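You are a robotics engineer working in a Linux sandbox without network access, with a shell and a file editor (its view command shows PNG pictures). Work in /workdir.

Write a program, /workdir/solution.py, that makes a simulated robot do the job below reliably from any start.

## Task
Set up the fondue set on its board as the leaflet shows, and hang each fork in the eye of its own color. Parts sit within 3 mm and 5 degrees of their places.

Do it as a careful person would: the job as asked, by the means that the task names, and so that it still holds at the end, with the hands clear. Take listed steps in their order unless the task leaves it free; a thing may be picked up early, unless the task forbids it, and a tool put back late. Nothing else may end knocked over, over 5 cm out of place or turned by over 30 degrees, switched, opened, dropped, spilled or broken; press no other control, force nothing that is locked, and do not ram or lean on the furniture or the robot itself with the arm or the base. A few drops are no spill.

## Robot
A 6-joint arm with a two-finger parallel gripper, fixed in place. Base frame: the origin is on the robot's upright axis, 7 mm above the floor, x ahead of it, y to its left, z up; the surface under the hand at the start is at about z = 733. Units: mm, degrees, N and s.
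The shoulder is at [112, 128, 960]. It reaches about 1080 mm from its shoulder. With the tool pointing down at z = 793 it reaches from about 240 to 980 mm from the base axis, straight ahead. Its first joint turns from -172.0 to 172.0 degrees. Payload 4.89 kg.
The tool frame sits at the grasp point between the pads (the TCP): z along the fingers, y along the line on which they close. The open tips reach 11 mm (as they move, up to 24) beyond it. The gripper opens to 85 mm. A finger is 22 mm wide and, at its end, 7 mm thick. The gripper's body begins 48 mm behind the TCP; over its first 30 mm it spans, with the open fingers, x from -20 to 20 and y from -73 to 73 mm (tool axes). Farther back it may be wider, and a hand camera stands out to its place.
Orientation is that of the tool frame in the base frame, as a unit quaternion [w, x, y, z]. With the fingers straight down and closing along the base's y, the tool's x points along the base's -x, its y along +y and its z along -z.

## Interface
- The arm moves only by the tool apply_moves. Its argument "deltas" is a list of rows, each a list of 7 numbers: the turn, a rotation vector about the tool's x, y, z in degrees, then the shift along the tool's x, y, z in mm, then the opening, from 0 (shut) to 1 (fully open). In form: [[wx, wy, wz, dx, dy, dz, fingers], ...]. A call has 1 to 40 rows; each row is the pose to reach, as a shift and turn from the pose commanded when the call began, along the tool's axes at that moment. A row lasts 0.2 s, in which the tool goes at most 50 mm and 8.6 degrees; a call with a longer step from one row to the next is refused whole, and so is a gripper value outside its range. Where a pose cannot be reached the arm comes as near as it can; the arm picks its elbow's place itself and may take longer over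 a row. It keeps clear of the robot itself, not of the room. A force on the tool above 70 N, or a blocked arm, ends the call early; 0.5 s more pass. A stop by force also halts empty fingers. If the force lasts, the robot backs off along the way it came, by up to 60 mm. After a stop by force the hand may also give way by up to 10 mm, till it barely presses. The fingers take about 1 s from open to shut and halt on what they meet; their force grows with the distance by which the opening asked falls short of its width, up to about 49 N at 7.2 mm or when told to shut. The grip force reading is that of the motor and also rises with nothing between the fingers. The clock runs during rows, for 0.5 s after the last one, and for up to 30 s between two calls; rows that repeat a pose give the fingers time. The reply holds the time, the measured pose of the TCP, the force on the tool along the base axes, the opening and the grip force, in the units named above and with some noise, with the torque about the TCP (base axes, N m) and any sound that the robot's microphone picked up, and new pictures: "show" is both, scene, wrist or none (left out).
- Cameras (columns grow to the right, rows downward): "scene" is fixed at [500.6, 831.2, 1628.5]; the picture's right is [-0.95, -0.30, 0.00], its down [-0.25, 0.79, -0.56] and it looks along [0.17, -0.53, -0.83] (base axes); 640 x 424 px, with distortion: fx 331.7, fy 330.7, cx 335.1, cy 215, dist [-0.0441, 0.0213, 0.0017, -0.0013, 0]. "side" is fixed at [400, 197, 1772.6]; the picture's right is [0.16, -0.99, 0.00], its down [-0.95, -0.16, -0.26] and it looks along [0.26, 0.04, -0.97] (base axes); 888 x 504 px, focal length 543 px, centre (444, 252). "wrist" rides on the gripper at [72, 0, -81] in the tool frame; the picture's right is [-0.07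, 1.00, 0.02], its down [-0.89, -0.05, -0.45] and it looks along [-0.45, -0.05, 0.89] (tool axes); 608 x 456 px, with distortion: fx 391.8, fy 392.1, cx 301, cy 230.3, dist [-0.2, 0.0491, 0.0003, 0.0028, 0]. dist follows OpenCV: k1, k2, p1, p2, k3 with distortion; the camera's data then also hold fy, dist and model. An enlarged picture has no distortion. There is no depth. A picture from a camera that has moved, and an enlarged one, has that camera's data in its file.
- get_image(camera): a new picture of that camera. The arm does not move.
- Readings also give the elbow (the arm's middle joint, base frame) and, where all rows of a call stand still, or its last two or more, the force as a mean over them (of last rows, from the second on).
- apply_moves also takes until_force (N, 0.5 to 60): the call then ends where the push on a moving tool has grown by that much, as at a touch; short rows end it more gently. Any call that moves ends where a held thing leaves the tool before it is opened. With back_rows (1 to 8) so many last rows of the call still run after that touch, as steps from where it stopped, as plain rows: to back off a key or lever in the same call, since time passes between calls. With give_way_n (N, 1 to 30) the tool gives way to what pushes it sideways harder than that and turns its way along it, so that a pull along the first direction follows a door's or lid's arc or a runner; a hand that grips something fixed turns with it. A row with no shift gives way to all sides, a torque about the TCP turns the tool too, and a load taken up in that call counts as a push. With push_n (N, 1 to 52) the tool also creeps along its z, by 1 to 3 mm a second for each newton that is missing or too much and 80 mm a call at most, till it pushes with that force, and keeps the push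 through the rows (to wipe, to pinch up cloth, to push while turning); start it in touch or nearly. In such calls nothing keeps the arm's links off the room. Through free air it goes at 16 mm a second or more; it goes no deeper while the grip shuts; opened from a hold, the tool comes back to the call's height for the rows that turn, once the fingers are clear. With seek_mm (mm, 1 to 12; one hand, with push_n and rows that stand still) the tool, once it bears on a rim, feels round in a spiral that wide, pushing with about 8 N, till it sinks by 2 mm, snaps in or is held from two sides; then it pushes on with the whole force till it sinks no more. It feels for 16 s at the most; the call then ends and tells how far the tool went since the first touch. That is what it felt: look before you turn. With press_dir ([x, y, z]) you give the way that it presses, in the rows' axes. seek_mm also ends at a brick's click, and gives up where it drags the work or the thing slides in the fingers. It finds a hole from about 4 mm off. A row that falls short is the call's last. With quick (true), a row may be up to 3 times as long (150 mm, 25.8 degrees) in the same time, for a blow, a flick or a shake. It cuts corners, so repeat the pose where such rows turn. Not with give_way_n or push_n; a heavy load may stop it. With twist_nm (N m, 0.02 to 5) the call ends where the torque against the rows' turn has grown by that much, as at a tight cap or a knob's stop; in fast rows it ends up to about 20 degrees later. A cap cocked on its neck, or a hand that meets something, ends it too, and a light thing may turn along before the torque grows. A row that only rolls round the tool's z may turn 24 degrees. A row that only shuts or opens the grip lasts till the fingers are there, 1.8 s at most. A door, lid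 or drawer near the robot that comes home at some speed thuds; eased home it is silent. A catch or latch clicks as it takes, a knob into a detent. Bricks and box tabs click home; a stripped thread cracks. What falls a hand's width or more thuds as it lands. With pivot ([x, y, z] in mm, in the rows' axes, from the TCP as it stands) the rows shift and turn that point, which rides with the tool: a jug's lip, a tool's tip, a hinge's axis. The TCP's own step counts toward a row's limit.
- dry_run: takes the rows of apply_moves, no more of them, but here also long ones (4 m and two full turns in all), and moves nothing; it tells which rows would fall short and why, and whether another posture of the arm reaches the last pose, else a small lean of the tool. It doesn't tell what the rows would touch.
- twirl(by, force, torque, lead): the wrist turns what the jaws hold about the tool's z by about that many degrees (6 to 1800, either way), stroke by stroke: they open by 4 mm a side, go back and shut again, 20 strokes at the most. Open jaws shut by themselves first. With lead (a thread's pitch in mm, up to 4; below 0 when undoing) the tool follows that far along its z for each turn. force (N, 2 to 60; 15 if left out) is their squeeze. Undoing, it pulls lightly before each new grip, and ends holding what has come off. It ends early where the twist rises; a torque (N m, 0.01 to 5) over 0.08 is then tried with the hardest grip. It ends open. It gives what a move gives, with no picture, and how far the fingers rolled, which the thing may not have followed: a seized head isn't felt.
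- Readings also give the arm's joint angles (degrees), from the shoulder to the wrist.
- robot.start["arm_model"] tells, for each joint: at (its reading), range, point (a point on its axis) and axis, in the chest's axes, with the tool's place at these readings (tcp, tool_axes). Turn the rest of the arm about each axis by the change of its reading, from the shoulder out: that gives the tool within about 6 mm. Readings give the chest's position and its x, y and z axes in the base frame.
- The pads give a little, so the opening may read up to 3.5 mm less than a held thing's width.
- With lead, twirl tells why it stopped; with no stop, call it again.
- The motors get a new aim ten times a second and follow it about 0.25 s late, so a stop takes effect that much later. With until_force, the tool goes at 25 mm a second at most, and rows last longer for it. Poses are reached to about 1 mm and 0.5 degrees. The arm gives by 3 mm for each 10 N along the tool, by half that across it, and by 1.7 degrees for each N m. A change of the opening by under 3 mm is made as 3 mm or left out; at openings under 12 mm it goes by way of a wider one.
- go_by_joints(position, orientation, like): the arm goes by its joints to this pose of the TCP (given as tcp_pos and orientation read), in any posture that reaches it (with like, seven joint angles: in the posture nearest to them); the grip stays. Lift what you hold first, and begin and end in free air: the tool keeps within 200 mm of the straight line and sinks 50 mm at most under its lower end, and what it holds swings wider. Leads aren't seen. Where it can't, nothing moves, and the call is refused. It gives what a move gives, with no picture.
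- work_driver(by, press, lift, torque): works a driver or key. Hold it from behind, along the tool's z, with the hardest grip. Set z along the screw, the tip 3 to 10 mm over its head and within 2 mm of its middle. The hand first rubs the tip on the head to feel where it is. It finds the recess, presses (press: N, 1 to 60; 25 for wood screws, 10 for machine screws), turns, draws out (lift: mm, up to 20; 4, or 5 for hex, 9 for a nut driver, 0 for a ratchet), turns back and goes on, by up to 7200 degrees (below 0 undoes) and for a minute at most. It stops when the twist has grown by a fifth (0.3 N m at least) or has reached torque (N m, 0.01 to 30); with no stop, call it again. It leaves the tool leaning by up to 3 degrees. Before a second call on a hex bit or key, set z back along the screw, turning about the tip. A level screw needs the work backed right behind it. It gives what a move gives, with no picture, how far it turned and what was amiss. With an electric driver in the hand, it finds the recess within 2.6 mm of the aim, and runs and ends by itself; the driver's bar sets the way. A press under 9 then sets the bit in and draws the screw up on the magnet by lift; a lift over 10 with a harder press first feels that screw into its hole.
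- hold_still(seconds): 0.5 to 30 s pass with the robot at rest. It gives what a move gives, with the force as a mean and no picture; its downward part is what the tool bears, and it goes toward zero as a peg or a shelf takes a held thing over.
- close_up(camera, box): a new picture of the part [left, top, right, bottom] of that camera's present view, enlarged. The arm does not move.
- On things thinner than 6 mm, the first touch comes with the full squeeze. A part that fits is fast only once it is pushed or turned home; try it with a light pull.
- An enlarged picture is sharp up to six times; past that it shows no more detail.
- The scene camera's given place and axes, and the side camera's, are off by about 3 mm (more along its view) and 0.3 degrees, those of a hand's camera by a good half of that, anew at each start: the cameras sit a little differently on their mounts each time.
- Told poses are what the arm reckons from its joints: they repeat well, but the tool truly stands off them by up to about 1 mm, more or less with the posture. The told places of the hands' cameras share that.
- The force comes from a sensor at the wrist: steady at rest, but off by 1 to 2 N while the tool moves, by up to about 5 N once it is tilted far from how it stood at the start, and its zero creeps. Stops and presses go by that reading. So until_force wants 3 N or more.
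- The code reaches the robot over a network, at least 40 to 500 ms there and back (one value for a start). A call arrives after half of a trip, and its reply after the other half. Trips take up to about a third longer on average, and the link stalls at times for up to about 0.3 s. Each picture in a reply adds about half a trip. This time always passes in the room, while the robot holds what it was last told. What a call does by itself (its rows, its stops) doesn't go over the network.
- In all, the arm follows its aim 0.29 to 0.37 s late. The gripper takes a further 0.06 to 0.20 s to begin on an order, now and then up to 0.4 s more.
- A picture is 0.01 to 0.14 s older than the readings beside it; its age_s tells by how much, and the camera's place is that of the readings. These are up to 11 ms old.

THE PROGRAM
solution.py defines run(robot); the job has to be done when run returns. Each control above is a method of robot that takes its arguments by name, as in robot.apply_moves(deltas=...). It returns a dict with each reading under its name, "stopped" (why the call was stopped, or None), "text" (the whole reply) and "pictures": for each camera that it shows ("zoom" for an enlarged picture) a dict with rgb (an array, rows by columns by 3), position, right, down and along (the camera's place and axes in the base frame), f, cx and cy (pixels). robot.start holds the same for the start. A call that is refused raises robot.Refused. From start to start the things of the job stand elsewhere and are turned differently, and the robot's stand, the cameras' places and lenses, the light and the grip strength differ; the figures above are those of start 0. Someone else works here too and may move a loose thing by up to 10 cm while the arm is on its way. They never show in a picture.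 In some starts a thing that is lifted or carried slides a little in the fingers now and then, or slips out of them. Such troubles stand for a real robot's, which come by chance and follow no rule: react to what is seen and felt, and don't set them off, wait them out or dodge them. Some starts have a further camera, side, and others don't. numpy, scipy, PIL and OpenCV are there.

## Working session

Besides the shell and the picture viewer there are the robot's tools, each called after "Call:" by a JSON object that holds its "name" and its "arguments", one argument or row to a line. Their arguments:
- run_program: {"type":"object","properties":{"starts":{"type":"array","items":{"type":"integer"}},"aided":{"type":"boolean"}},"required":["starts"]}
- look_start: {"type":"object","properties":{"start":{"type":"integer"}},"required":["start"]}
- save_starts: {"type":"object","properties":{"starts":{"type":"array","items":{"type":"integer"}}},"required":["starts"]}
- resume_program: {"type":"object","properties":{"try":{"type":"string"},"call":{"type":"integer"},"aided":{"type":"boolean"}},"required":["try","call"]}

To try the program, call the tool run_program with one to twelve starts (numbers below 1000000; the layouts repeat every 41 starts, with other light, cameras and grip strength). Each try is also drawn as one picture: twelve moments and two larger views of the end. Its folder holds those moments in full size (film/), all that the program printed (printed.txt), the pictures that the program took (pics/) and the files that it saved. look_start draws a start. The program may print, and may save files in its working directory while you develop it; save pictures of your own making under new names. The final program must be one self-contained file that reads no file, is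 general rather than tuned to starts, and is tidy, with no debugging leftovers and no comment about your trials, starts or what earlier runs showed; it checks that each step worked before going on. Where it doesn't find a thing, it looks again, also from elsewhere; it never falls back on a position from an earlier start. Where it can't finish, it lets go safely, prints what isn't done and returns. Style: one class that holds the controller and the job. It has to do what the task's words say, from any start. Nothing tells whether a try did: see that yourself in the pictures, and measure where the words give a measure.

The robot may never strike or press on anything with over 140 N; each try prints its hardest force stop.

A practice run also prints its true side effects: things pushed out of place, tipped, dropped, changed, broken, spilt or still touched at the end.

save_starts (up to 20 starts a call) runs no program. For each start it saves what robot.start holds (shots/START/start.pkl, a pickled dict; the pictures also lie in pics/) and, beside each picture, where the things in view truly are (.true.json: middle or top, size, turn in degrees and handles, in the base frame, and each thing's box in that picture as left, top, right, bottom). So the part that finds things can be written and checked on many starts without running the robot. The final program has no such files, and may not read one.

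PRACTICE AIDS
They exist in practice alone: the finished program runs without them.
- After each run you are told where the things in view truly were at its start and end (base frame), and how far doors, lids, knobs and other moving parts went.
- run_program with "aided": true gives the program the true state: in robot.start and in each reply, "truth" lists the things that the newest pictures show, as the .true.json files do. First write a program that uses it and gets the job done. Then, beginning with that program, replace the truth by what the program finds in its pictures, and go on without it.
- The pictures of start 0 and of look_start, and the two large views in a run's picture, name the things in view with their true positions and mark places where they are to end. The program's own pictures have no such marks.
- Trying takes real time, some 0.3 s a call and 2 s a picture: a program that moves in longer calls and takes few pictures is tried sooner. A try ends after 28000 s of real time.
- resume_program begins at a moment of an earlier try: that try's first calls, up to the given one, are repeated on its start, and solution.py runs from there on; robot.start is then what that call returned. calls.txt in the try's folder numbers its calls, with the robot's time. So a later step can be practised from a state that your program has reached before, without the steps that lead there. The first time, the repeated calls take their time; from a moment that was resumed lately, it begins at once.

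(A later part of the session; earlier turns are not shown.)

Call:
{"name": "run_program", "arguments": {
  "starts": [6,4,0],
  "aided": true
}}

```text
start 6: the program ran to its end; ended at 502 s after 218 calls; force stops 0; side effects: none; picture: runs/013_start6/film.png
truly, at the start (base frame, mm): fondue board middle [643.0, 148.0, 794.0], turned -99.0 degrees; burner cup middle [843.0, 219.0, 751.0], turned -149.0 degrees; burner cover middle [679.0, 329.0, 745.0], turned 152.0 degrees; stand leg middle [724.0, -231.0, 781.0], turned 63.0 degrees; stand leg middle [759.0, -249.0, 781.0], turned 63.0 degrees; stand leg middle [794.0, -267.0, 781.0], turned 62.0 degrees; stand ring middle [749.0, -91.0, 745.0], turned -93.0 degrees; fondue pot middle [637.0, 468.0, 768.0], turned -20.0 degrees; pot lid middle [840.0, 356.0, 756.0], turned 91.0 degrees; green fondue fork middle [564.0, -134.0, 757.0], turned -110.0 degrees; red fondue fork middle [552.0, -170.0, 757.0], turned -108.0 degrees; blue fondue fork middle [580.0, -84.0, 757.0], turned -108.0 degrees; yellow fondue fork middle [594.0, -42.0, 757.0], turned -108.0 degrees; leg rack middle [759.0, -249.0, 748.0], turned -27.0 degrees; fork rest middle [554.0, -100.0, 746.0], turned -108.0 degrees
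truly, at the end (base frame, mm): fondue board middle [643.0, 148.0, 794.0], turned -99.0 degrees; burner cup middle [649.0, 187.0, 766.0], turned -150.0 degrees; burner cover middle [649.0, 187.0, 782.0], turned 107.0 degrees; stand leg middle [724.0, -231.0, 781.0], turned 63.0 degrees; stand leg middle [840.0, 130.0, 740.0], turned -140.0 degrees; stand leg middle [794.0, -267.0, 781.0], turned 62.0 degrees; stand ring middle [749.0, -91.0, 745.0], turned -93.0 degrees; fondue pot middle [637.0, 468.0, 768.0], turned -20.0 degrees; pot lid middle [840.0, 356.0, 756.0], turned 91.0 degrees; green fondue fork middle [564.0, -134.0, 757.0], turned -110.0 degrees; red fondue fork middle [552.0, -170.0, 757.0], turned -108.0 degrees; blue fondue fork middle [580.0, -84.0, 757.0], turned -108.0 degrees; yellow fondue fork middle [594.0, -42.0, 757.0], turned -108.0 degrees; fork rest middle [554.0, -100.0, 746.0], turned -108.0 degrees
leg: stopped in row 17: the held thing left the tool; the commanded pose is now the measured one
Not done: leg, leg, leg, ring, pot, lid, blue fork, green fork, yellow fork, red fork

start 4: the program ran to its end; ended at 723 s after 382 calls; force stops 0; side effects: none; picture: runs/013_start4/film.png
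truly, at the start (base frame, mm): fondue board middle [709.0, 234.0, 798.0], turned -106.0 degrees; burner cup middle [546.0, 183.0, 758.0], turned 85.0 degrees; burner cover middle [530.0, 332.0, 753.0], turned 51.0 degrees; stand leg middle [840.0, -115.0, 786.0], turned 101.0 degrees; stand leg middle [877.0, -108.0, 786.0], turned -78.0 degrees; stand leg middle [913.0, -101.0, 786.0], turned -80.0 degrees; stand ring middle [835.0, 72.0, 752.0], turned 25.0 degrees; fondue pot middle [552.0, 531.0, 774.0], turned 111.0 degrees; pot lid middle [748.0, 538.0, 763.0], turned 10.0 degrees; green fondue fork middle [645.0, -109.0, 766.0], turned -85.0 degrees; red fondue fork middle [648.0, -79.0, 766.0], turned -91.0 degrees; blue fondue fork middle [649.0, 16.0, 766.0], turned -83.0 degrees; yellow fondue fork middle [644.0, -20.0, 766.0], turned -81.0 degrees; fork rest middle [628.0, -58.0, 754.0], turned -91.0 degrees
truly, at the end (base frame, mm): fondue board middle [710.0, 234.0, 798.0], turned -106.0 degrees; burner cup middle [720.0, 269.0, 772.0], turned 130.0 degrees; burner cover middle [720.0, 269.0, 787.0], turned 51.0 degrees; stand leg middle [766.0, 256.0, 797.0], turned 163.0 degrees; stand leg middle [685.0, 237.0, 797.0], turned 44.0 degrees; stand leg middle [709.0, 317.0, 797.0], turned -76.0 degrees; stand ring middle [720.0, 270.0, 833.0], turned 39.0 degrees; fondue pot middle [719.0, 299.0, 863.0], turned -87.0 degrees; pot lid middle [748.0, 538.0, 763.0], turned 10.0 degrees; green fondue fork middle [645.0, -109.0, 766.0], turned -85.0 degrees; red fondue fork middle [648.0, -79.0, 766.0], turned -91.0 degrees; blue fondue fork middle [649.0, 16.0, 766.0], turned -83.0 degrees; yellow fondue fork middle [644.0, -20.0, 766.0], turned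 -81.0 degrees; fork rest middle [628.0, -58.0, 754.0], turned -91.0 degrees
Not done: pot, lid, blue fork, green fork, yellow fork, red fork

start 0: the program ran to its end; ended at 513 s after 249 calls; force stops 0; side effects: none; picture: runs/013_start0/film.png
truly, at the start (base frame, mm): fondue board middle [712.0, 311.0, 788.0], turned 66.0 degrees; burner cup middle [517.0, 378.0, 746.0], turned -168.0 degrees; burner cover middle [536.0, 231.0, 741.0], turned 95.0 degrees; stand leg middle [742.0, -100.0, 775.0], turned 122.0 degrees; stand leg middle [780.0, -88.0, 775.0], turned 124.0 degrees; stand leg middle [811.0, -66.0, 775.0], turned 124.0 degrees; stand ring middle [871.0, 49.0, 740.0], turned -106.0 degrees; fondue pot middle [566.0, 660.0, 763.0], turned -172.0 degrees; pot lid middle [748.0, 589.0, 751.0], turned 85.0 degrees; green fondue fork middle [621.0, 83.0, 752.0], turned -103.0 degrees; red fondue fork middle [632.0, 143.0, 752.0], turned -95.0 degrees; blue fondue fork middle [600.0, -7.0, 752.0], turned -103.0 degrees; yellow fondue fork middle [607.0, 50.0, 752.0], turned -113.0 degrees; fork rest middle [596.0, 65.0, 742.0], turned -103.0 degrees; leg rack middle [780.0, -88.0, 743.0], turned 34.0 degrees
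truly, at the end (base frame, mm): fondue board middle [712.0, 311.0, 788.0], turned 66.0 degrees; burner cup middle [697.0, 276.0, 761.0], turned -168.0 degrees; burner cover middle [697.0, 277.0, 776.0], turned 125.0 degrees; stand leg middle [702.0, 227.0, 786.0], turned 96.0 degrees; stand leg middle [780.0, -88.0, 775.0], turned 124.0 degrees; stand leg middle [652.0, 296.0, 786.0], turned 156.0 degrees; stand ring middle [871.0, 49.0, 740.0], turned -106.0 degrees; fondue pot middle [566.0, 660.0, 763.0], turned -172.0 degrees; pot lid middle [748.0, 589.0, 751.0], turned 85.0 degrees; green fondue fork middle [621.0, 83.0, 752.0], turned -103.0 degrees; red fondue fork middle [632.0, 143.0, 752.0], turned -95.0 degrees; blue fondue fork middle [600.0, -7.0, 752.0], turned -103.0 degrees; yellow fondue fork middle [607.0, 50.0, 752.0], turned -113.0 degrees; drip pan middle [590.0, 773.0, 740.0], turned -74.0 degrees; drip pan middle [565.0, 840.0, 740.0], turned -130.0 degrees; drip pan middle [680.0, 804.0, 740.0], turned -54.0 degrees
Giving up: the leg was not found
Not done: leg, ring, pot, lid, blue fork, green fork, yellow fork, red fork
```

```bash
cd /workdir; wc -l src/*; cat src/0_head.py src/1_arm.py
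```

```text
  105 src/0_head.py
  119 src/1_arm.py
  128 src/2_cam.py
  122 src/3_shapes.py
  181 src/4_fit.py
  169 src/5_search.py
  219 src/6_plan.py
  191 src/7_look.py
  298 src/8_job.py
    4 src/9_run.py
 1536 total
"""Sets up the fondue set on its board and hangs each fork in the eye of its colour.

Poses are 4 x 4 matrices in the base frame (mm). The shapes of the parts are given at their
nominal size; the size of the set at hand is measured on the board.
"""
import itertools
from types import SimpleNamespace as Record

import cv2
import numpy as np
from scipy import ndimage
from scipy.spatial import cKDTree
from scipy.spatial.transform import Rotation

X, Y, Z = np.eye(3)


class FondueJob:
    """The arm's controller, the search for the parts in pictures, and the job itself."""

    FULL_GAP = 85.0
    HOVER = 55.0                            # height from which the hand comes down on a part
    POISE = 35.0                            # height over its seat at which a held part is looked at
    ROUND = ("cup", "cover", "ring", "lid")
    SEARCH_ORDER = ("lid", "pot", "ring", "blue fork", "green fork", "yellow fork", "red fork",
                    "cover", "leg", "cup")

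    def __init__(self, robot):
        self.robot = robot
        self.arm = self.read_arm(robot.start)
        self.note(robot.start)
        self.aim, self.opening = self.tool.copy(), self.FULL_GAP
        pictures = robot.start["pictures"]
        self.mount = self.inverse(self.tool) @ self.camera_pose(pictures["wrist"])
        self.trim = {camera: np.eye(4) for camera in pictures}
        self.fixed = [camera for camera in pictures if camera != "wrist"]
        self.shapes = self.all_shapes()
        self.surfaces = self.all_surfaces()
        self.scale, self.table = 0.96, 738.0        # rough until the board is measured
        self.board = self.leaflet = self.held = self.hold = self.grip = None
        self.colours, self.scenery = self.COLOURS, np.zeros((0, 3))
        self.overviews = []
        self.decoys = []                            # poses at which a part was sought in vain
        self.emptied = []                           # pieces of rack and rest whose parts are gone
        self.footing = []                           # points known to lie on the table
        self.parts = [Record(kind=seat.kind, pose=None, placed=False, fallen=False)
                      for seat in self.seats()]

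    # ------------------------------------------------------------------ poses

    @staticmethod
    def pose(position=(0, 0, 0), *turns):
        """The pose at a position, turned by rotation vectors (degrees) about its own axes."""
        result = np.eye(4)
        result[:3, 3] = position
        for turn in turns:
            result[:3, :3] = result[:3, :3] @ cv2.Rodrigues(np.radians(turn, dtype=float))[0]
        return result

    @classmethod
    def turn(cls, *turns):
        return cls.pose((0, 0, 0), *turns)

    @staticmethod
    def shifted(pose, shift):
        result = pose.copy()
        result[:3, 3] += shift
        return result

    @staticmethod
    def inverse(pose):
        return np.linalg.inv(pose)

    @staticmethod
    def apply(pose, points):
        return np.asarray(points, float) @ pose[:3, :3].T + pose[:3, 3]

    @classmethod
    def step(cls, start, end):
        """The turn (degrees) and the shift from one pose to another, in the first one's axes."""
        change = cls.inverse(start) @ end
        return Rotation.from_matrix(change[:3, :3]).as_rotvec(degrees=True), change[:3, 3]

    @classmethod
    def between(cls, start, end, share):
        turn, shift = cls.step(start, end)
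        return start @ cls.pose(shift * share, turn * share)

    @staticmethod
    def heading(vector):
        return np.degrees(np.arctan2(vector[1], vector[0]))

    @staticmethod
    def direction(degrees):
        angle = np.radians(degrees)
        return np.stack([np.cos(angle), np.sin(angle), np.zeros_like(angle)], -1)

    @staticmethod
    def wrapped(angle, period=360):
        return (angle + period / 2) % period - period / 2

    @staticmethod
    def angle(a, b):
        return np.degrees(np.arccos(np.clip(np.dot(a, b), -1, 1)))

    # ------------------------------------------------------------------ arm

    def read_arm(self, start):
        """Takes the lengths of the links and the joints' ranges from the arm's model."""
        model = start["arm_model"]
        point, across = np.array(model["point"]), np.array(model["axis"][1])
        tcp, along = np.array(model["tcp"]), np.array(model["axis"][6])
        hand = (tcp - point[5]) @ along
        wrist = tcp - hand * along
        links = [point[3] - point[1], point[4] - point[3], wrist - point[4]]
        upper, fore, offset = (np.linalg.norm(np.cross(link, across)) for link in links)
        return Record(base=point[0] + start["chest position"], upper=upper, fore=fore,
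                      offset=offset, hand=hand, aside=(wrist - point[0]) @ across,
                      limits=np.delete(np.array(model["range"]), 2, 0))

    def joints(self, pose, bend=12):
        """The joint angles for a pose of the tool, elbow up, or None if it is out of reach."""
        arm, along = self.arm, pose[:3, 2]
        wrist = pose[:3, 3] - arm.hand * along - arm.base
        radius = np.hypot(*wrist[:2])
        if radius < 2 * arm.aside:
            return None
        swing = self.heading(wrist) - np.degrees(np.arcsin(arm.aside / radius))
        ahead, across = self.direction(swing), self.direction(swing + 90)
        pitch = np.arctan2(along @ ahead, -along[2])
        axis = -np.cos(pitch) * ahead - np.sin(pitch) * Z
        out, up = wrist @ ahead - arm.offset * np.cos(pitch), wrist[2] + arm.offset * axis[2]
        cosine = (out ** 2 + up ** 2 - arm.upper ** 2 - arm.fore ** 2) / (2 * arm.upper * arm.fore)
        if not -0.9 < cosine < np.cos(np.radians(bend)):
            return None
        elbow = np.arccos(cosine)
        lean = np.arctan2(out, up) - np.arctan2(arm.fore * np.sin(elbow),
                                                arm.upper + arm.fore * cosine)
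        roll = np.arctan2(-axis @ pose[:3, 1], axis @ pose[:3, 0])
        angles = np.array([swing, *np.degrees([lean, elbow, lean + elbow + pitch]),
                           self.angle(across, along), np.degrees(roll)])
        inside = np.all(angles > arm.limits[:, 0] + 1) and np.all(angles < arm.limits[:, 1] - 1)
        return angles if inside and 18 < angles[4] < 162 else None

    def skeleton(self, angles):
        """The tool's pose at these joint angles, and the arm's corners from shoulder to wrist."""
        arm = self.arm
        swing, lean, elbow, pitch, yaw, roll = angles
        frame = self.pose(arm.base, swing * Z, lean * Y)
        corners = list(self.apply(frame, [arm.aside * Y, arm.aside * Y + arm.upper * Z]))
        for link in (self.pose(arm.upper * Z, elbow * Y), self.pose(arm.fore * Z, -pitch * Y),
                     self.pose(arm.aside * Y), self.pose(arm.offset * X, (90 - yaw) * X)):
            frame = frame @ link
            corners.append(frame[:3, 3])
        return frame @ self.pose(-arm.hand * Z, 180 * Y, roll * Z), np.array(corners)

    def bearing(self, point):
        """The direction in which a point lies from the arm's upright axis."""
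        return self.heading(point - self.arm.base)

    def hand_pose(self, position, heading, tilt=0):
        """Fingers down and swung by tilt towards the heading, with the camera trailing."""
        return self.pose(position, heading * Z, (180 - tilt) * Y)

    def drawn_in(self, pose):
        """The pose, moved towards the arm's middle range as far as it takes to reach it."""
        outward = self.direction(self.bearing(pose[:3, 3] - self.arm.hand * pose[:3, 2]))
        far = np.hypot(*(pose[:3, 3] - self.arm.base)[:2]) > 600
        for distance in range(0, 200, 5):
            nearer = self.shifted(pose, outward * (-distance if far else distance))
            if self.joints(nearer, bend=8) is not None:
                return nearer
        return None

    def note(self, reply):
        """Keeps the readings of a reply."""
        w, x, y, z = reply["orientation"]
        self.tool = self.pose(reply["tcp_pos"])
        self.tool[:3, :3] = Rotation.from_quat([x, y, z, w]).as_matrix()
        self.angles = np.delete(np.array(reply["joint angles"], float), 2)
        self.force = np.array(reply.get("mean force", reply["contact_force"]), float)
        self.gap = reply["finger_gap"]

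    def follow(self, poses, **options):
        """Leads the tool through the poses; returns why it was stopped, or None."""
        for first in range(0, len(poses), 40):
            batch = poses[first:first + 40]
            rows = [np.r_[(*self.step(self.aim, pose), self.opening / self.FULL_GAP)].tolist()
                    for pose in batch]
            reply = self.robot.apply_moves(deltas=rows, **options)
            self.note(reply)
            turn, shift = self.step(batch[-1], self.tool)
            astray = np.linalg.norm(shift) > 8 or np.linalg.norm(turn) > 3
            if reply["stopped"] or astray:
                self.aim = self.tool.copy()
                return reply["stopped"] or "the arm fell short"
            free = np.linalg.norm(self.force) < 6
            self.aim = self.between(batch[-1], self.tool, 0.3 if free else 0)
        return None

    def line(self, goal, pace=30.0, **options):
        """Moves straight to a pose, by at most pace mm a row."""
        turn, shift = self.step(self.aim, goal)
        count = int(max(np.linalg.norm(shift) / pace, np.linalg.norm(turn) / 7)) + 1
        return self.follow([self.between(self.aim, goal, (i + 1) / count) for i in range(count)],
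                           **options)

    def settle(self, goal, within=0.35):
        """Moves to a pose close by and corrects what the arm's friction leaves over."""
        for _ in range(4):
            self.line(goal, pace=8)
            if np.linalg.norm((self.tool - goal)[:2, 3]) < within:
                break

    def set_fingers(self, gap):
        rows = 3 + int(abs(self.gap - gap) / 17)
        self.opening = float(np.clip(gap, 0, self.FULL_GAP))
        self.follow([self.aim] * rows)

    @staticmethod
    def tip_reach(gap):
        """How far the finger tips stand out beyond the TCP at an opening."""
        return np.sqrt(57.2 ** 2 - (gap / 2 - 5) ** 2) - 32.5
```

```bash
cd /workdir; cat src/8_job.py; cat dev/log_tail.py
```

```text
    # ------------------------------------------------------------------ the job

    def goals(self, part, seat):
        """The poses, with their costs, in which a part may be set down on its seat."""
        home = self.board @ self.sized(seat.pose)
        if part.kind in self.ROUND:
            return [(0, self.pose(home[:3, 3], a * Z)) for a in range(0, 360, 15)]
        if part.kind == "leg":
            return [(0, home), (0, home @ self.turn(180 * Z))]
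        period = 360 if part.kind == "pot" else 180
        turns = sorted((abs(self.wrapped(a, period)), a) for a in range(0, 360, 15))
        return [(50 * (left > 0) + left / 6, home @ self.turn(a * Z)) for left, a in turns]

    def free_places(self, part):
        """Poses, with their costs, in which a leg or fork can be laid down to be gripped anew."""
        half, length, hold = (3, 40, 60) if part.kind == "leg" else (6.5, -18, 25)
        points = np.concatenate([self.obstacles(without=part)] + [
            self.apply(pose, self.surfaces[kind] * self.scale) for kind, pose in self.bedding(part)])
        tree = cKDTree(points[:, :2])
        table = cv2.convexHull(np.array(self.footing, np.float32)[:, :2].copy())
        steps, places = np.arange(-450, 450, 20), []
        for spot in self.board[:3, 3] + self.box_corners(steps, steps, (half * self.scale,)):
            inside = cv2.pointPolygonTest(table, spot[:2], True)
            for swing in (0, -30, 30, -60, 60) if inside > 10 else ():
                pose = (self.pose(spot, (self.bearing(spot) + swing - 90) * Z, 90 * X)
                        @ self.pose(-(length + hold) / 2 * Z))
                ends = self.shapes[part.kind].corners[:, 2]
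                axis = self.apply(pose, np.outer(np.linspace(ends.min(), ends.max(), 8), Z))
                room = min(tree.query(axis[:, :2])[0].min(), 60)
                if room > 22:
                    places.append((abs(swing) / 10 + (60 - room) / 2, pose))
        rated = [(cost + self.effort(self.hand_pose(self.apply(pose, hold * Z) + 26 * Z,
                                                    self.heading(-pose[:3, 2]), 35), 35, points, 55),
                  pose) for cost, pose in sorted(places, key=lambda place: place[0])[:150]]
        return sorted(rated, key=lambda place: place[0])[:25]

    def seats(self):
        """The parts' places on the board in the leaflet's order, with how deep each goes in."""
        def seat(kind, pose, depth):
            return Record(kind=kind, pose=pose, depth=depth, part=None)

        def central(kind, height, depth, turn=0):
            return seat(kind, self.pose(self.SEAT + height * Z, turn * Z), depth)

        return [central("cup", 16, 7), central("cover", 37, 7),
                *(seat("leg", self.socket(angle, 16), 20) for angle in self.SOCKETS),
                central("ring", 88, 8), central("pot", 99, 5, turn=200), central("lid", 154, 7),
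                *(seat(f"{colour} fork", self.pose(eye), 93)
                  for colour, eye in zip(self.colours, self.EYES))]

    def fork_order(self, seats):
        """The eyes in the order in which the hand, leaning along their bar, meets no hung fork."""
        points = self.obstacles()

        def effort(order):
            spots = [self.apply(self.board, (seat.pose[:3, 3] + 32 * Z) * self.scale)
                     for seat in order]
            heading = self.heading(spots[0] - spots[-1])
            return sum(min(self.effort(self.hand_pose(spot, heading, 55), 20, points, 125), 70)
                       for spot in spots)

        return min(seats, seats[::-1], key=effort)

    def find(self, kind):
        """A loose part of a kind and the views from which its pose has just been measured."""
        loose = [part for part in self.parts if part.kind == kind and not part.placed]
        least = 0.58 if kind == "leg" else 0.45
        for _ in range(6):
            part = min((part for part in loose if part.pose is not None), default=None,
                       key=lambda part: np.hypot(*part.pose[:2, 3]) - 1000 * part.fallen)
            if part is None:
                if not self.identify(kind, self.overviews, self.board[:3, 3], 620):
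                    loose[0].fallen, self.decoys = True, []
                    self.survey(self.overview())
                continue
            centre, corners = self.middle(part), self.body(kind, part.pose)[1]
            swing, margin, radius = 0, 40, 60
            if self.holder(kind, part.pose):
                swing = 0.7 * self.wrapped(self.heading(part.pose[:, 0]) - self.bearing(centre), 180)
                margin, radius = 75, 90
            views = self.look(corners, margin, (swing - 30, swing + 30))
            seen = self.identify(kind, views, centre, radius, least)
            if seen:
                for other in self.SEARCH_ORDER:
                    if other != kind and other.split()[-1] == kind.split()[-1]:
                        self.identify(other, views, centre, 75, least)
                return part if any(part is other for other in seen) else seen[0], views
            self.decoys.append(part.pose)
            part.pose = None
            self.identify(kind, self.look([centre], 300, (35, -35), 360, 22), centre, 200, 0.4)
        raise LookupError(f"the {kind} was not found")

    def take(self, part, views, grip):
        """Grips a part, if it still lies where it was seen, and lifts it."""
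        self.opening = self.FULL_GAP
        self.travel(self.shifted(grip.pick, self.HOVER * Z))
        view = self.close_up(self.body(part.kind, part.pose)[1], 10)
        others = self.bodies(part) + self.holder(part.kind, part.pose)
        turn = 0 if part.kind in self.ROUND else 1
        fit = self.fit([*views, view], part.kind, part.pose, (1, 1, 0.3, 0, 0, turn), (2, 1), others)
        if fit.supports[-1] < 0.3 and fit.seen[-1] > 20:
            raise RuntimeError("it no longer lies where it was seen")
        hand = self.inverse(part.pose) @ grip.pick
        part.pose, grip.pick = fit.pose, fit.pose @ hand
        self.set_fingers(grip.gap)
        if not self.line(self.shifted(grip.pick, 32 * Z), pace=5, until_force=6):
            self.settle(self.shifted(grip.pick, 32 * Z))
            self.line(grip.pick, pace=4, until_force=6)
        if self.tool[2, 3] > grip.pick[2, 3] + 2.5:
            raise RuntimeError("the fingers met something on their way down")
        self.set_fingers(0)
        if not -3.5 < self.gap - grip.width < 3:
            self.set_fingers(grip.gap)
            raise RuntimeError("the fingers did not close on it")
        offset = (self.inverse(self.tool) @ grip.pick)[:3, 3] * (1, 0, 1)
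        self.held, self.grip = part, self.pose(offset) @ self.inverse(hand)
        self.hold = grip
        self.emptied += self.bedding(part)
        part.placed = False

    def carry(self, pose, grip):
        """Takes the held part to a pose."""
        goal = pose @ self.inverse(self.grip)
        if self.joints(goal, bend=5) is None:
            raise RuntimeError("it can't be brought there as it lies in the fingers")
        self.travel(goal)
        if self.gap < grip.width - 3.5:
            raise RuntimeError("it has left the fingers")

    def measure_grip(self):
        """Sees how the part lies in the fingers; returns by how far it has slid (mm)."""
        part, before = self.held, self.tool @ self.grip
        corners, others = self.body(part.kind, before)[1], self.bodies(part)
        views = [self.close_up(corners, 12, camera) for camera in ("wrist", *self.fixed)]
        pads = self.tool @ self.pose((self.tip_reach(self.gap) - 8) * Z)
        best = self.fit(views, part.kind, before, (0.5, 0.4, 0.6, 0.5, 0.5, 0.7), (2, 1, 0.7),
                        others, pads)
        if best.support < 0.85:
            for drop, swing in ((0, 0), (4, 0), (8, 0), (4, -8), (4, 8)):
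                start = self.shifted(pads @ self.turn(swing * Y) @ self.inverse(pads) @ before,
                                     -drop * Z)
                fit = self.fit(views, part.kind, start, (2, 0.4, 4, 1, 2, 1), (6, 4, 2, 1, 0.7),
                               others, pads)
                fit.support -= 0.12 + 0.005 * abs(swing)
                best = max(best, fit, key=lambda fit: fit.support)
        if best.support < 0.3:
            return 0
        self.grip = self.inverse(self.tool) @ best.pose
        return np.linalg.norm(self.body(part.kind, best.pose)[1] - corners, axis=1).max()

    def lower(self, pose, force):
        """Lowers the held part till it bears; returns how far above the pose it then is."""
        goal = pose @ self.inverse(self.grip)
        self.line(self.shifted(goal, -5 * Z), pace=2.5, until_force=force)
        return self.tool[2, 3] - goal[2, 3]

    def seek(self):
        """Lets the held part, which bears on a rim, feel round for its hole."""
        down = -self.aim[2, :3]
        self.follow([self.aim] * 3, push_n=6, seek_mm=5, press_dir=down.tolist())
        self.aim = self.tool.copy()

    def insert(self, grip, depth):
        """Brings the held part over its goal, lines it up and lowers it till it is seated."""
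        slack = max(1.8, 0.15 * depth)
        for _ in range(2):
            for _ in range(2):
                self.carry(self.shifted(grip.goal, (depth + self.POISE) * Z), grip)
                if self.measure_grip() < 2:
                    break
            self.settle(self.shifted(grip.goal, (depth + 9) * Z) @ self.inverse(self.grip))
            short = self.lower(grip.goal, 6)
            if short > slack:
                self.seek()
                drift = (self.tool @ self.grip - grip.goal)[:3, 3] * (1, 1, 0)
                short = self.lower(self.shifted(grip.goal, drift), 6)
            if short < slack:
                return
        raise RuntimeError("it did not go into its place")

    def twist(self, grip):
        """Turns a fork in its eye."""
        start, end = self.shifted(self.held.pose, 2 * Z), self.shifted(grip.goal, 2 * Z)
        self.follow([self.between(start, end, share) @ self.inverse(self.grip)
                     for share in np.linspace(0, 1, 28)])
        self.lower(grip.goal, 4)

    def release(self, gap):
        if self.held:
            self.held.pose, self.held = self.tool @ self.grip, None
        self.set_fingers(gap)
        self.rise(self.HOVER)

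    def rise(self, height):
        goal = self.drawn_in(self.shifted(self.aim, height * Z))
        stopped = goal is not None and self.line(goal, pace=12)
        if stopped and self.held:
            raise RuntimeError(stopped)

    def recover(self, grip):
        """After a setback: puts back what is still held, and gets the hand clear."""
        if self.held is None:
            self.rise(self.HOVER)
            return
        part = self.held
        try:
            if self.gap > grip.width - 3.5:
                self.rise(30)
                self.travel(self.shifted(grip.pick, 40 * Z))
                self.line(grip.pick, pace=3, until_force=5)
        except RuntimeError as setback:
            print(f"{part.kind}: {setback}")
        self.release(grip.gap)
        part.fallen, part.pose[2, 3] = True, self.table

    def examine(self, part, seat):
        """Measures a part that was set down: whether it is on its seat, and how far off in turn."""
        home = self.board @ self.sized(seat.pose)
        views = self.look(self.body(part.kind, part.pose)[1], 15, (-45, 45), height=290)
        turn = 0 if part.kind in self.ROUND else 4
        fits = [self.fit(views, part.kind, part.pose, (play, play, play, play, play, turn), reaches,
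                         self.bodies(part))
                for play, reaches in ((0.5, (2, 1, 0.7)), (5, (8, 5, 3, 1.5, 0.7)))]
        fit = fits[int(fits[1].support > fits[0].support + 0.1)]
        if fit.support < 0.3:
            part.fallen, part.pose[2, 3] = True, self.table
            raise RuntimeError("it is not where it was set down")
        part.pose, error = fit.pose, self.inverse(home) @ fit.pose
        part.placed = np.linalg.norm(error[:3, 3]) < 2.7 and self.angle(error[:3, 2], Z) < 4.5
        period = 360 if part.kind == "pot" else 180
        return abs(self.wrapped(self.heading(error[:, 0]), period)) if turn else 0

    def lay_aside(self, part, views):
        """Lays a part that is awkward to grip on a free spot; returns whether there was one."""
        places = self.free_places(part)
        grip = places and self.plan(part, places, self.HOVER)
        if grip:
            self.take(part, views, grip)
            self.rise(40)
            self.carry(self.shifted(grip.goal, 25 * Z), grip)
            self.line(grip.goal @ self.inverse(self.grip), pace=3, until_force=4)
            self.release(grip.gap)
            part.fallen = True
        return bool(grip)

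    def install(self, seat):
        """Brings a part to its seat, trying again after setbacks; returns whether it sits there."""
        part, views, turns, limit = None, [], 0, 120
        for _ in range(8):
            try:
                if part is None:
                    part, views = self.find(seat.kind)
                hanging = part.placed and part.kind.endswith("fork")
                lying, depth = abs(part.pose[2, 2]) < 0.7, seat.depth * self.scale
                grip = self.plan(part, self.goals(part, seat), 0 if hanging else depth + self.POISE,
                                 limit if lying else np.inf)
                if grip is None and part.placed:
                    break
                if grip is None:
                    limit = np.inf
                    if not (lying and self.lay_aside(part, views)):
                        raise RuntimeError("there is no good way to grip it")
                    part = None
                    continue
                self.take(part, views, grip)
                if hanging:
                    self.twist(grip)
                else:
                    self.rise(40)
                    self.insert(grip, depth)
                self.release(grip.gap)
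                part.pose, views, turns = grip.goal, [], turns + 1
                if (self.examine(part, seat) < 3.5 or turns > 3) and part.placed:
                    break
            except RuntimeError as setback:
                print(f"{seat.kind}: {setback}")
                self.recover(self.hold)
                if part and not part.placed:
                    part = None
        seat.part = part if part and part.placed else None
        return seat.part is not None

    def run(self):
        seats = self.seats()
        try:
            views, overviews = self.find_board(), self.overview()
            self.calibrate(views + overviews)
            self.align_fixed_cameras()
            self.survey(overviews)
            seats = self.seats()
            if all(self.install(seat) for seat in seats[:-4]):
                for seat in self.fork_order(seats[-4:]):
                    self.install(seat)
            self.stand_back()
        except (LookupError, RuntimeError, self.robot.Refused) as trouble:
            print(f"Giving up: {trouble}")
        undone = [seat.kind for seat in seats if seat.part is None]
        print(f"Not done: {', '.join(undone)}" if undone else "The fondue set is set up.")

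import pickle, time, sys, traceback
np.set_printoptions(suppress=True, precision=1, linewidth=200)
class Spy:
    def __init__(s, robot): s.r=robot; s.start=robot.start; s.Refused=robot.Refused; s.truth=robot.start.get('truth') or []; s.n=0; s.time=0; s.log=open('log.txt','w',buffering=1); s.cpu=0
    def __getattr__(s, n):
        def f(**k):
            r=getattr(s.r,n)(**k); s.n+=1; s.time=r.get('time',s.time)
            if r.get('truth'): names={t['name'] for t in r['truth']}; s.truth=[t for t in s.truth if t['name'] not in names]+r['truth']
            if r.get('stopped'): print(f'    #{s.n} stop', r['stopped'][:40 if 'as was asked' in r['stopped'] else 300], r.get('contact_force'), 'gap', r.get('finger_gap'), 'tcp', r.get('tcp_pos'), file=s.log)
            return r
        return f
class Dev(FondueJob):
    def L(s,*a): print(f'#{s.robot.n} t{s.robot.time:.0f} c{time.process_time():.0f}',*a,file=s.robot.log)
    def err(s,kind,P):
        c={'cup':(0,0,14),'cover':(0,0,8.7),'ring':(0,0,8),'pot':(32,0,31.5),'lid':(0,0,19.5),'leg':(0,0,40),'board':(0,0,58)}.get(kind,(0,0,-18))
        T=[t for t in s.robot.truth if t['name'].replace('fondue ','').endswith(kind)]
        if not T or P is None: return '-'
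        m=s.apply(P,np.array(c)*s.scale); t=min(T,key=lambda t:np.linalg.norm(t['centre']-m))
        s.lasterr=np.linalg.norm(m-t['centre'])
        return f"err{m-t['centre']} tilt {s.angle(P[:3,2],Z):.1f}/{t['tilt']} yaw {s.heading(P[:,0]):.0f}/{t['yaw']:.0f}"
    def fit(s,views,kind,pose,*a,**k):
        r=super().fit(views,kind,pose,*a,**k); s.lastviews=views; s.fits=getattr(s,'fits',[])[-30:]+[r]; return r
    def state(s):
        return pickle.dumps({k:v for k,v in s.__dict__.items() if k not in('robot','shapes','surfaces','lastviews','fits','shots','overviews')})
    def snap(s,tag,state,views,things,**extra):
        name=f'{s.robot.n:03d}_{tag}'.replace(' ','_'); ims=[]
        for v in views:
            o=(255*(v.rgb[...,::-1]/255)**.75).astype(np.uint8).copy(); o[v.usable==0]=o[v.usable==0]//4*3+np.uint8([50,0,0])
            for kind,P in things:
                if P is None: continue
                for p in s.outline(v,v.pose,*s.body(kind,P),()).pixels.round().astype(int): o[p[1],p[0]]=(255,255,0)
            ims.append(cv2.resize(o,(o.shape[1]*456//o.shape[0],456)))
        if ims: cv2.imwrite(name+'.jpg',np.hstack(ims),[1,88])
        V=[dict(v.__dict__,maps={},rgb=cv2.imencode('.jpg',v.rgb,[1,97,cv2.IMWRITE_JPEG_SAMPLING_FACTOR,cv2.IMWRITE_JPEG_SAMPLING_FACTOR_444])[1],usable=cv2.imencode('.png',v.usable)[1]) for v in views]
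        pickle.dump(dict(state=state,views=V,truth=s.robot.truth,**extra),open(name+'.pkl','wb'))
    def view_of(s,*a):
        v=super().view_of(*a); s.shots=getattr(s,'shots',[])[-15:]+[v]; return v
    def calibrate(s,views):
        s.shots=views[:3]
        try: super().calibrate(views); s.L('board',s.err('board',s.board),'k %.3f'%s.scale,'table %.1f'%s.table,'trim',s.trim['wrist'][:3,3])
        finally: s.snap('board',s.state(),s.shots,[('board',s.board)])
    def survey(s,*a):
        s.shots=list(a[0]); st=s.state(); super().survey(*a); s.snap('survey',st,s.shots,[(p.kind,p.pose) for p in s.parts])
        s.L('survey missing',[p.kind for p in s.parts if p.pose is None],'leaflet',s.leaflet and round(s.leaflet.support,2),'fixed',s.fixed,'scenery',len(s.scenery),'WRONG',[p.kind for p in s.known() if s.robot.truth and s.err(p.kind,p.pose)!='-' and s.lasterr>8])
    def find(s,kind):
        s.shots=[]; st=s.state(); p=None
        try: p,v=super().find(kind); s.L('FIND',kind,s.err(kind,p.pose)); return p,v
        finally: s.snap('find_'+kind,st,s.shots,[(kind,p and p.pose)],kind=kind)
    def plan(s,part,*a,**k):
        g=super().plan(part,*a,**k); s.L('  plan',part.kind,g and 'cost %.0f/%.0f tilt %.0f gap %.0f'%(g.cost,g.total,s.angle(g.pick[:3,2],-Z),g.gap)); return g
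    def take(s,part,views,grip):
        s.shots=[]; s.fits=[]
        try: super().take(part,views,grip)
        finally: s.L('  take',s.fits and np.array(s.fits[-1].supports)*100,s.err(part.kind,part.pose),'gap %.1f/%.1f'%(s.gap,grip.width),s.force); s.snap('take_'+part.kind,s.state(),s.shots,[(part.kind,part.pose)])
    def measure_grip(s,*a):
        s.shots=[]; s.fits=[]; st=s.state(); e=s.tool@s.grip; g=s.grip; r=super().measure_grip(*a); k=s.held.kind
        s.L('  held slid %.1f'%r,[int(f.support*100) for f in s.fits],'prior',s.err(k,e),'post',s.err(k,s.tool@s.grip)); s.snap('held_'+k,st,s.shots,[(k,s.tool@s.grip)]); return r
    def lower(s,pose,*a,**k):
        r=super().lower(pose,*a,**k); s.L('  lower short %.1f'%r,'xy',((s.tool@s.grip)-pose)[:2,3],'F',s.force); return r
    def examine(s,part,seat):
        s.shots=[]; s.fits=[]; st=s.state()
        try: return super().examine(part,seat)
        finally:
            home=s.board@s.sized(seat.pose); s.L('  examine',part.placed,[int(f.support*100) for f in s.fits],'off',part.pose is not None and (s.inverse(home)@part.pose)[:3,3],s.err(part.kind,part.pose))
            s.snap('exam_'+part.kind,st,s.shots,[(part.kind,part.pose)],seat=seat,index=[p is part for p in s.parts].index(True))
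    def recover(s,*a):
        s.L('SETBACK',str(sys.exc_info()[1])[:200]); return super().recover(*a)
def run(robot):
    s=Dev(Spy(robot))
    try: s.run()
    finally: s.L('end')
```

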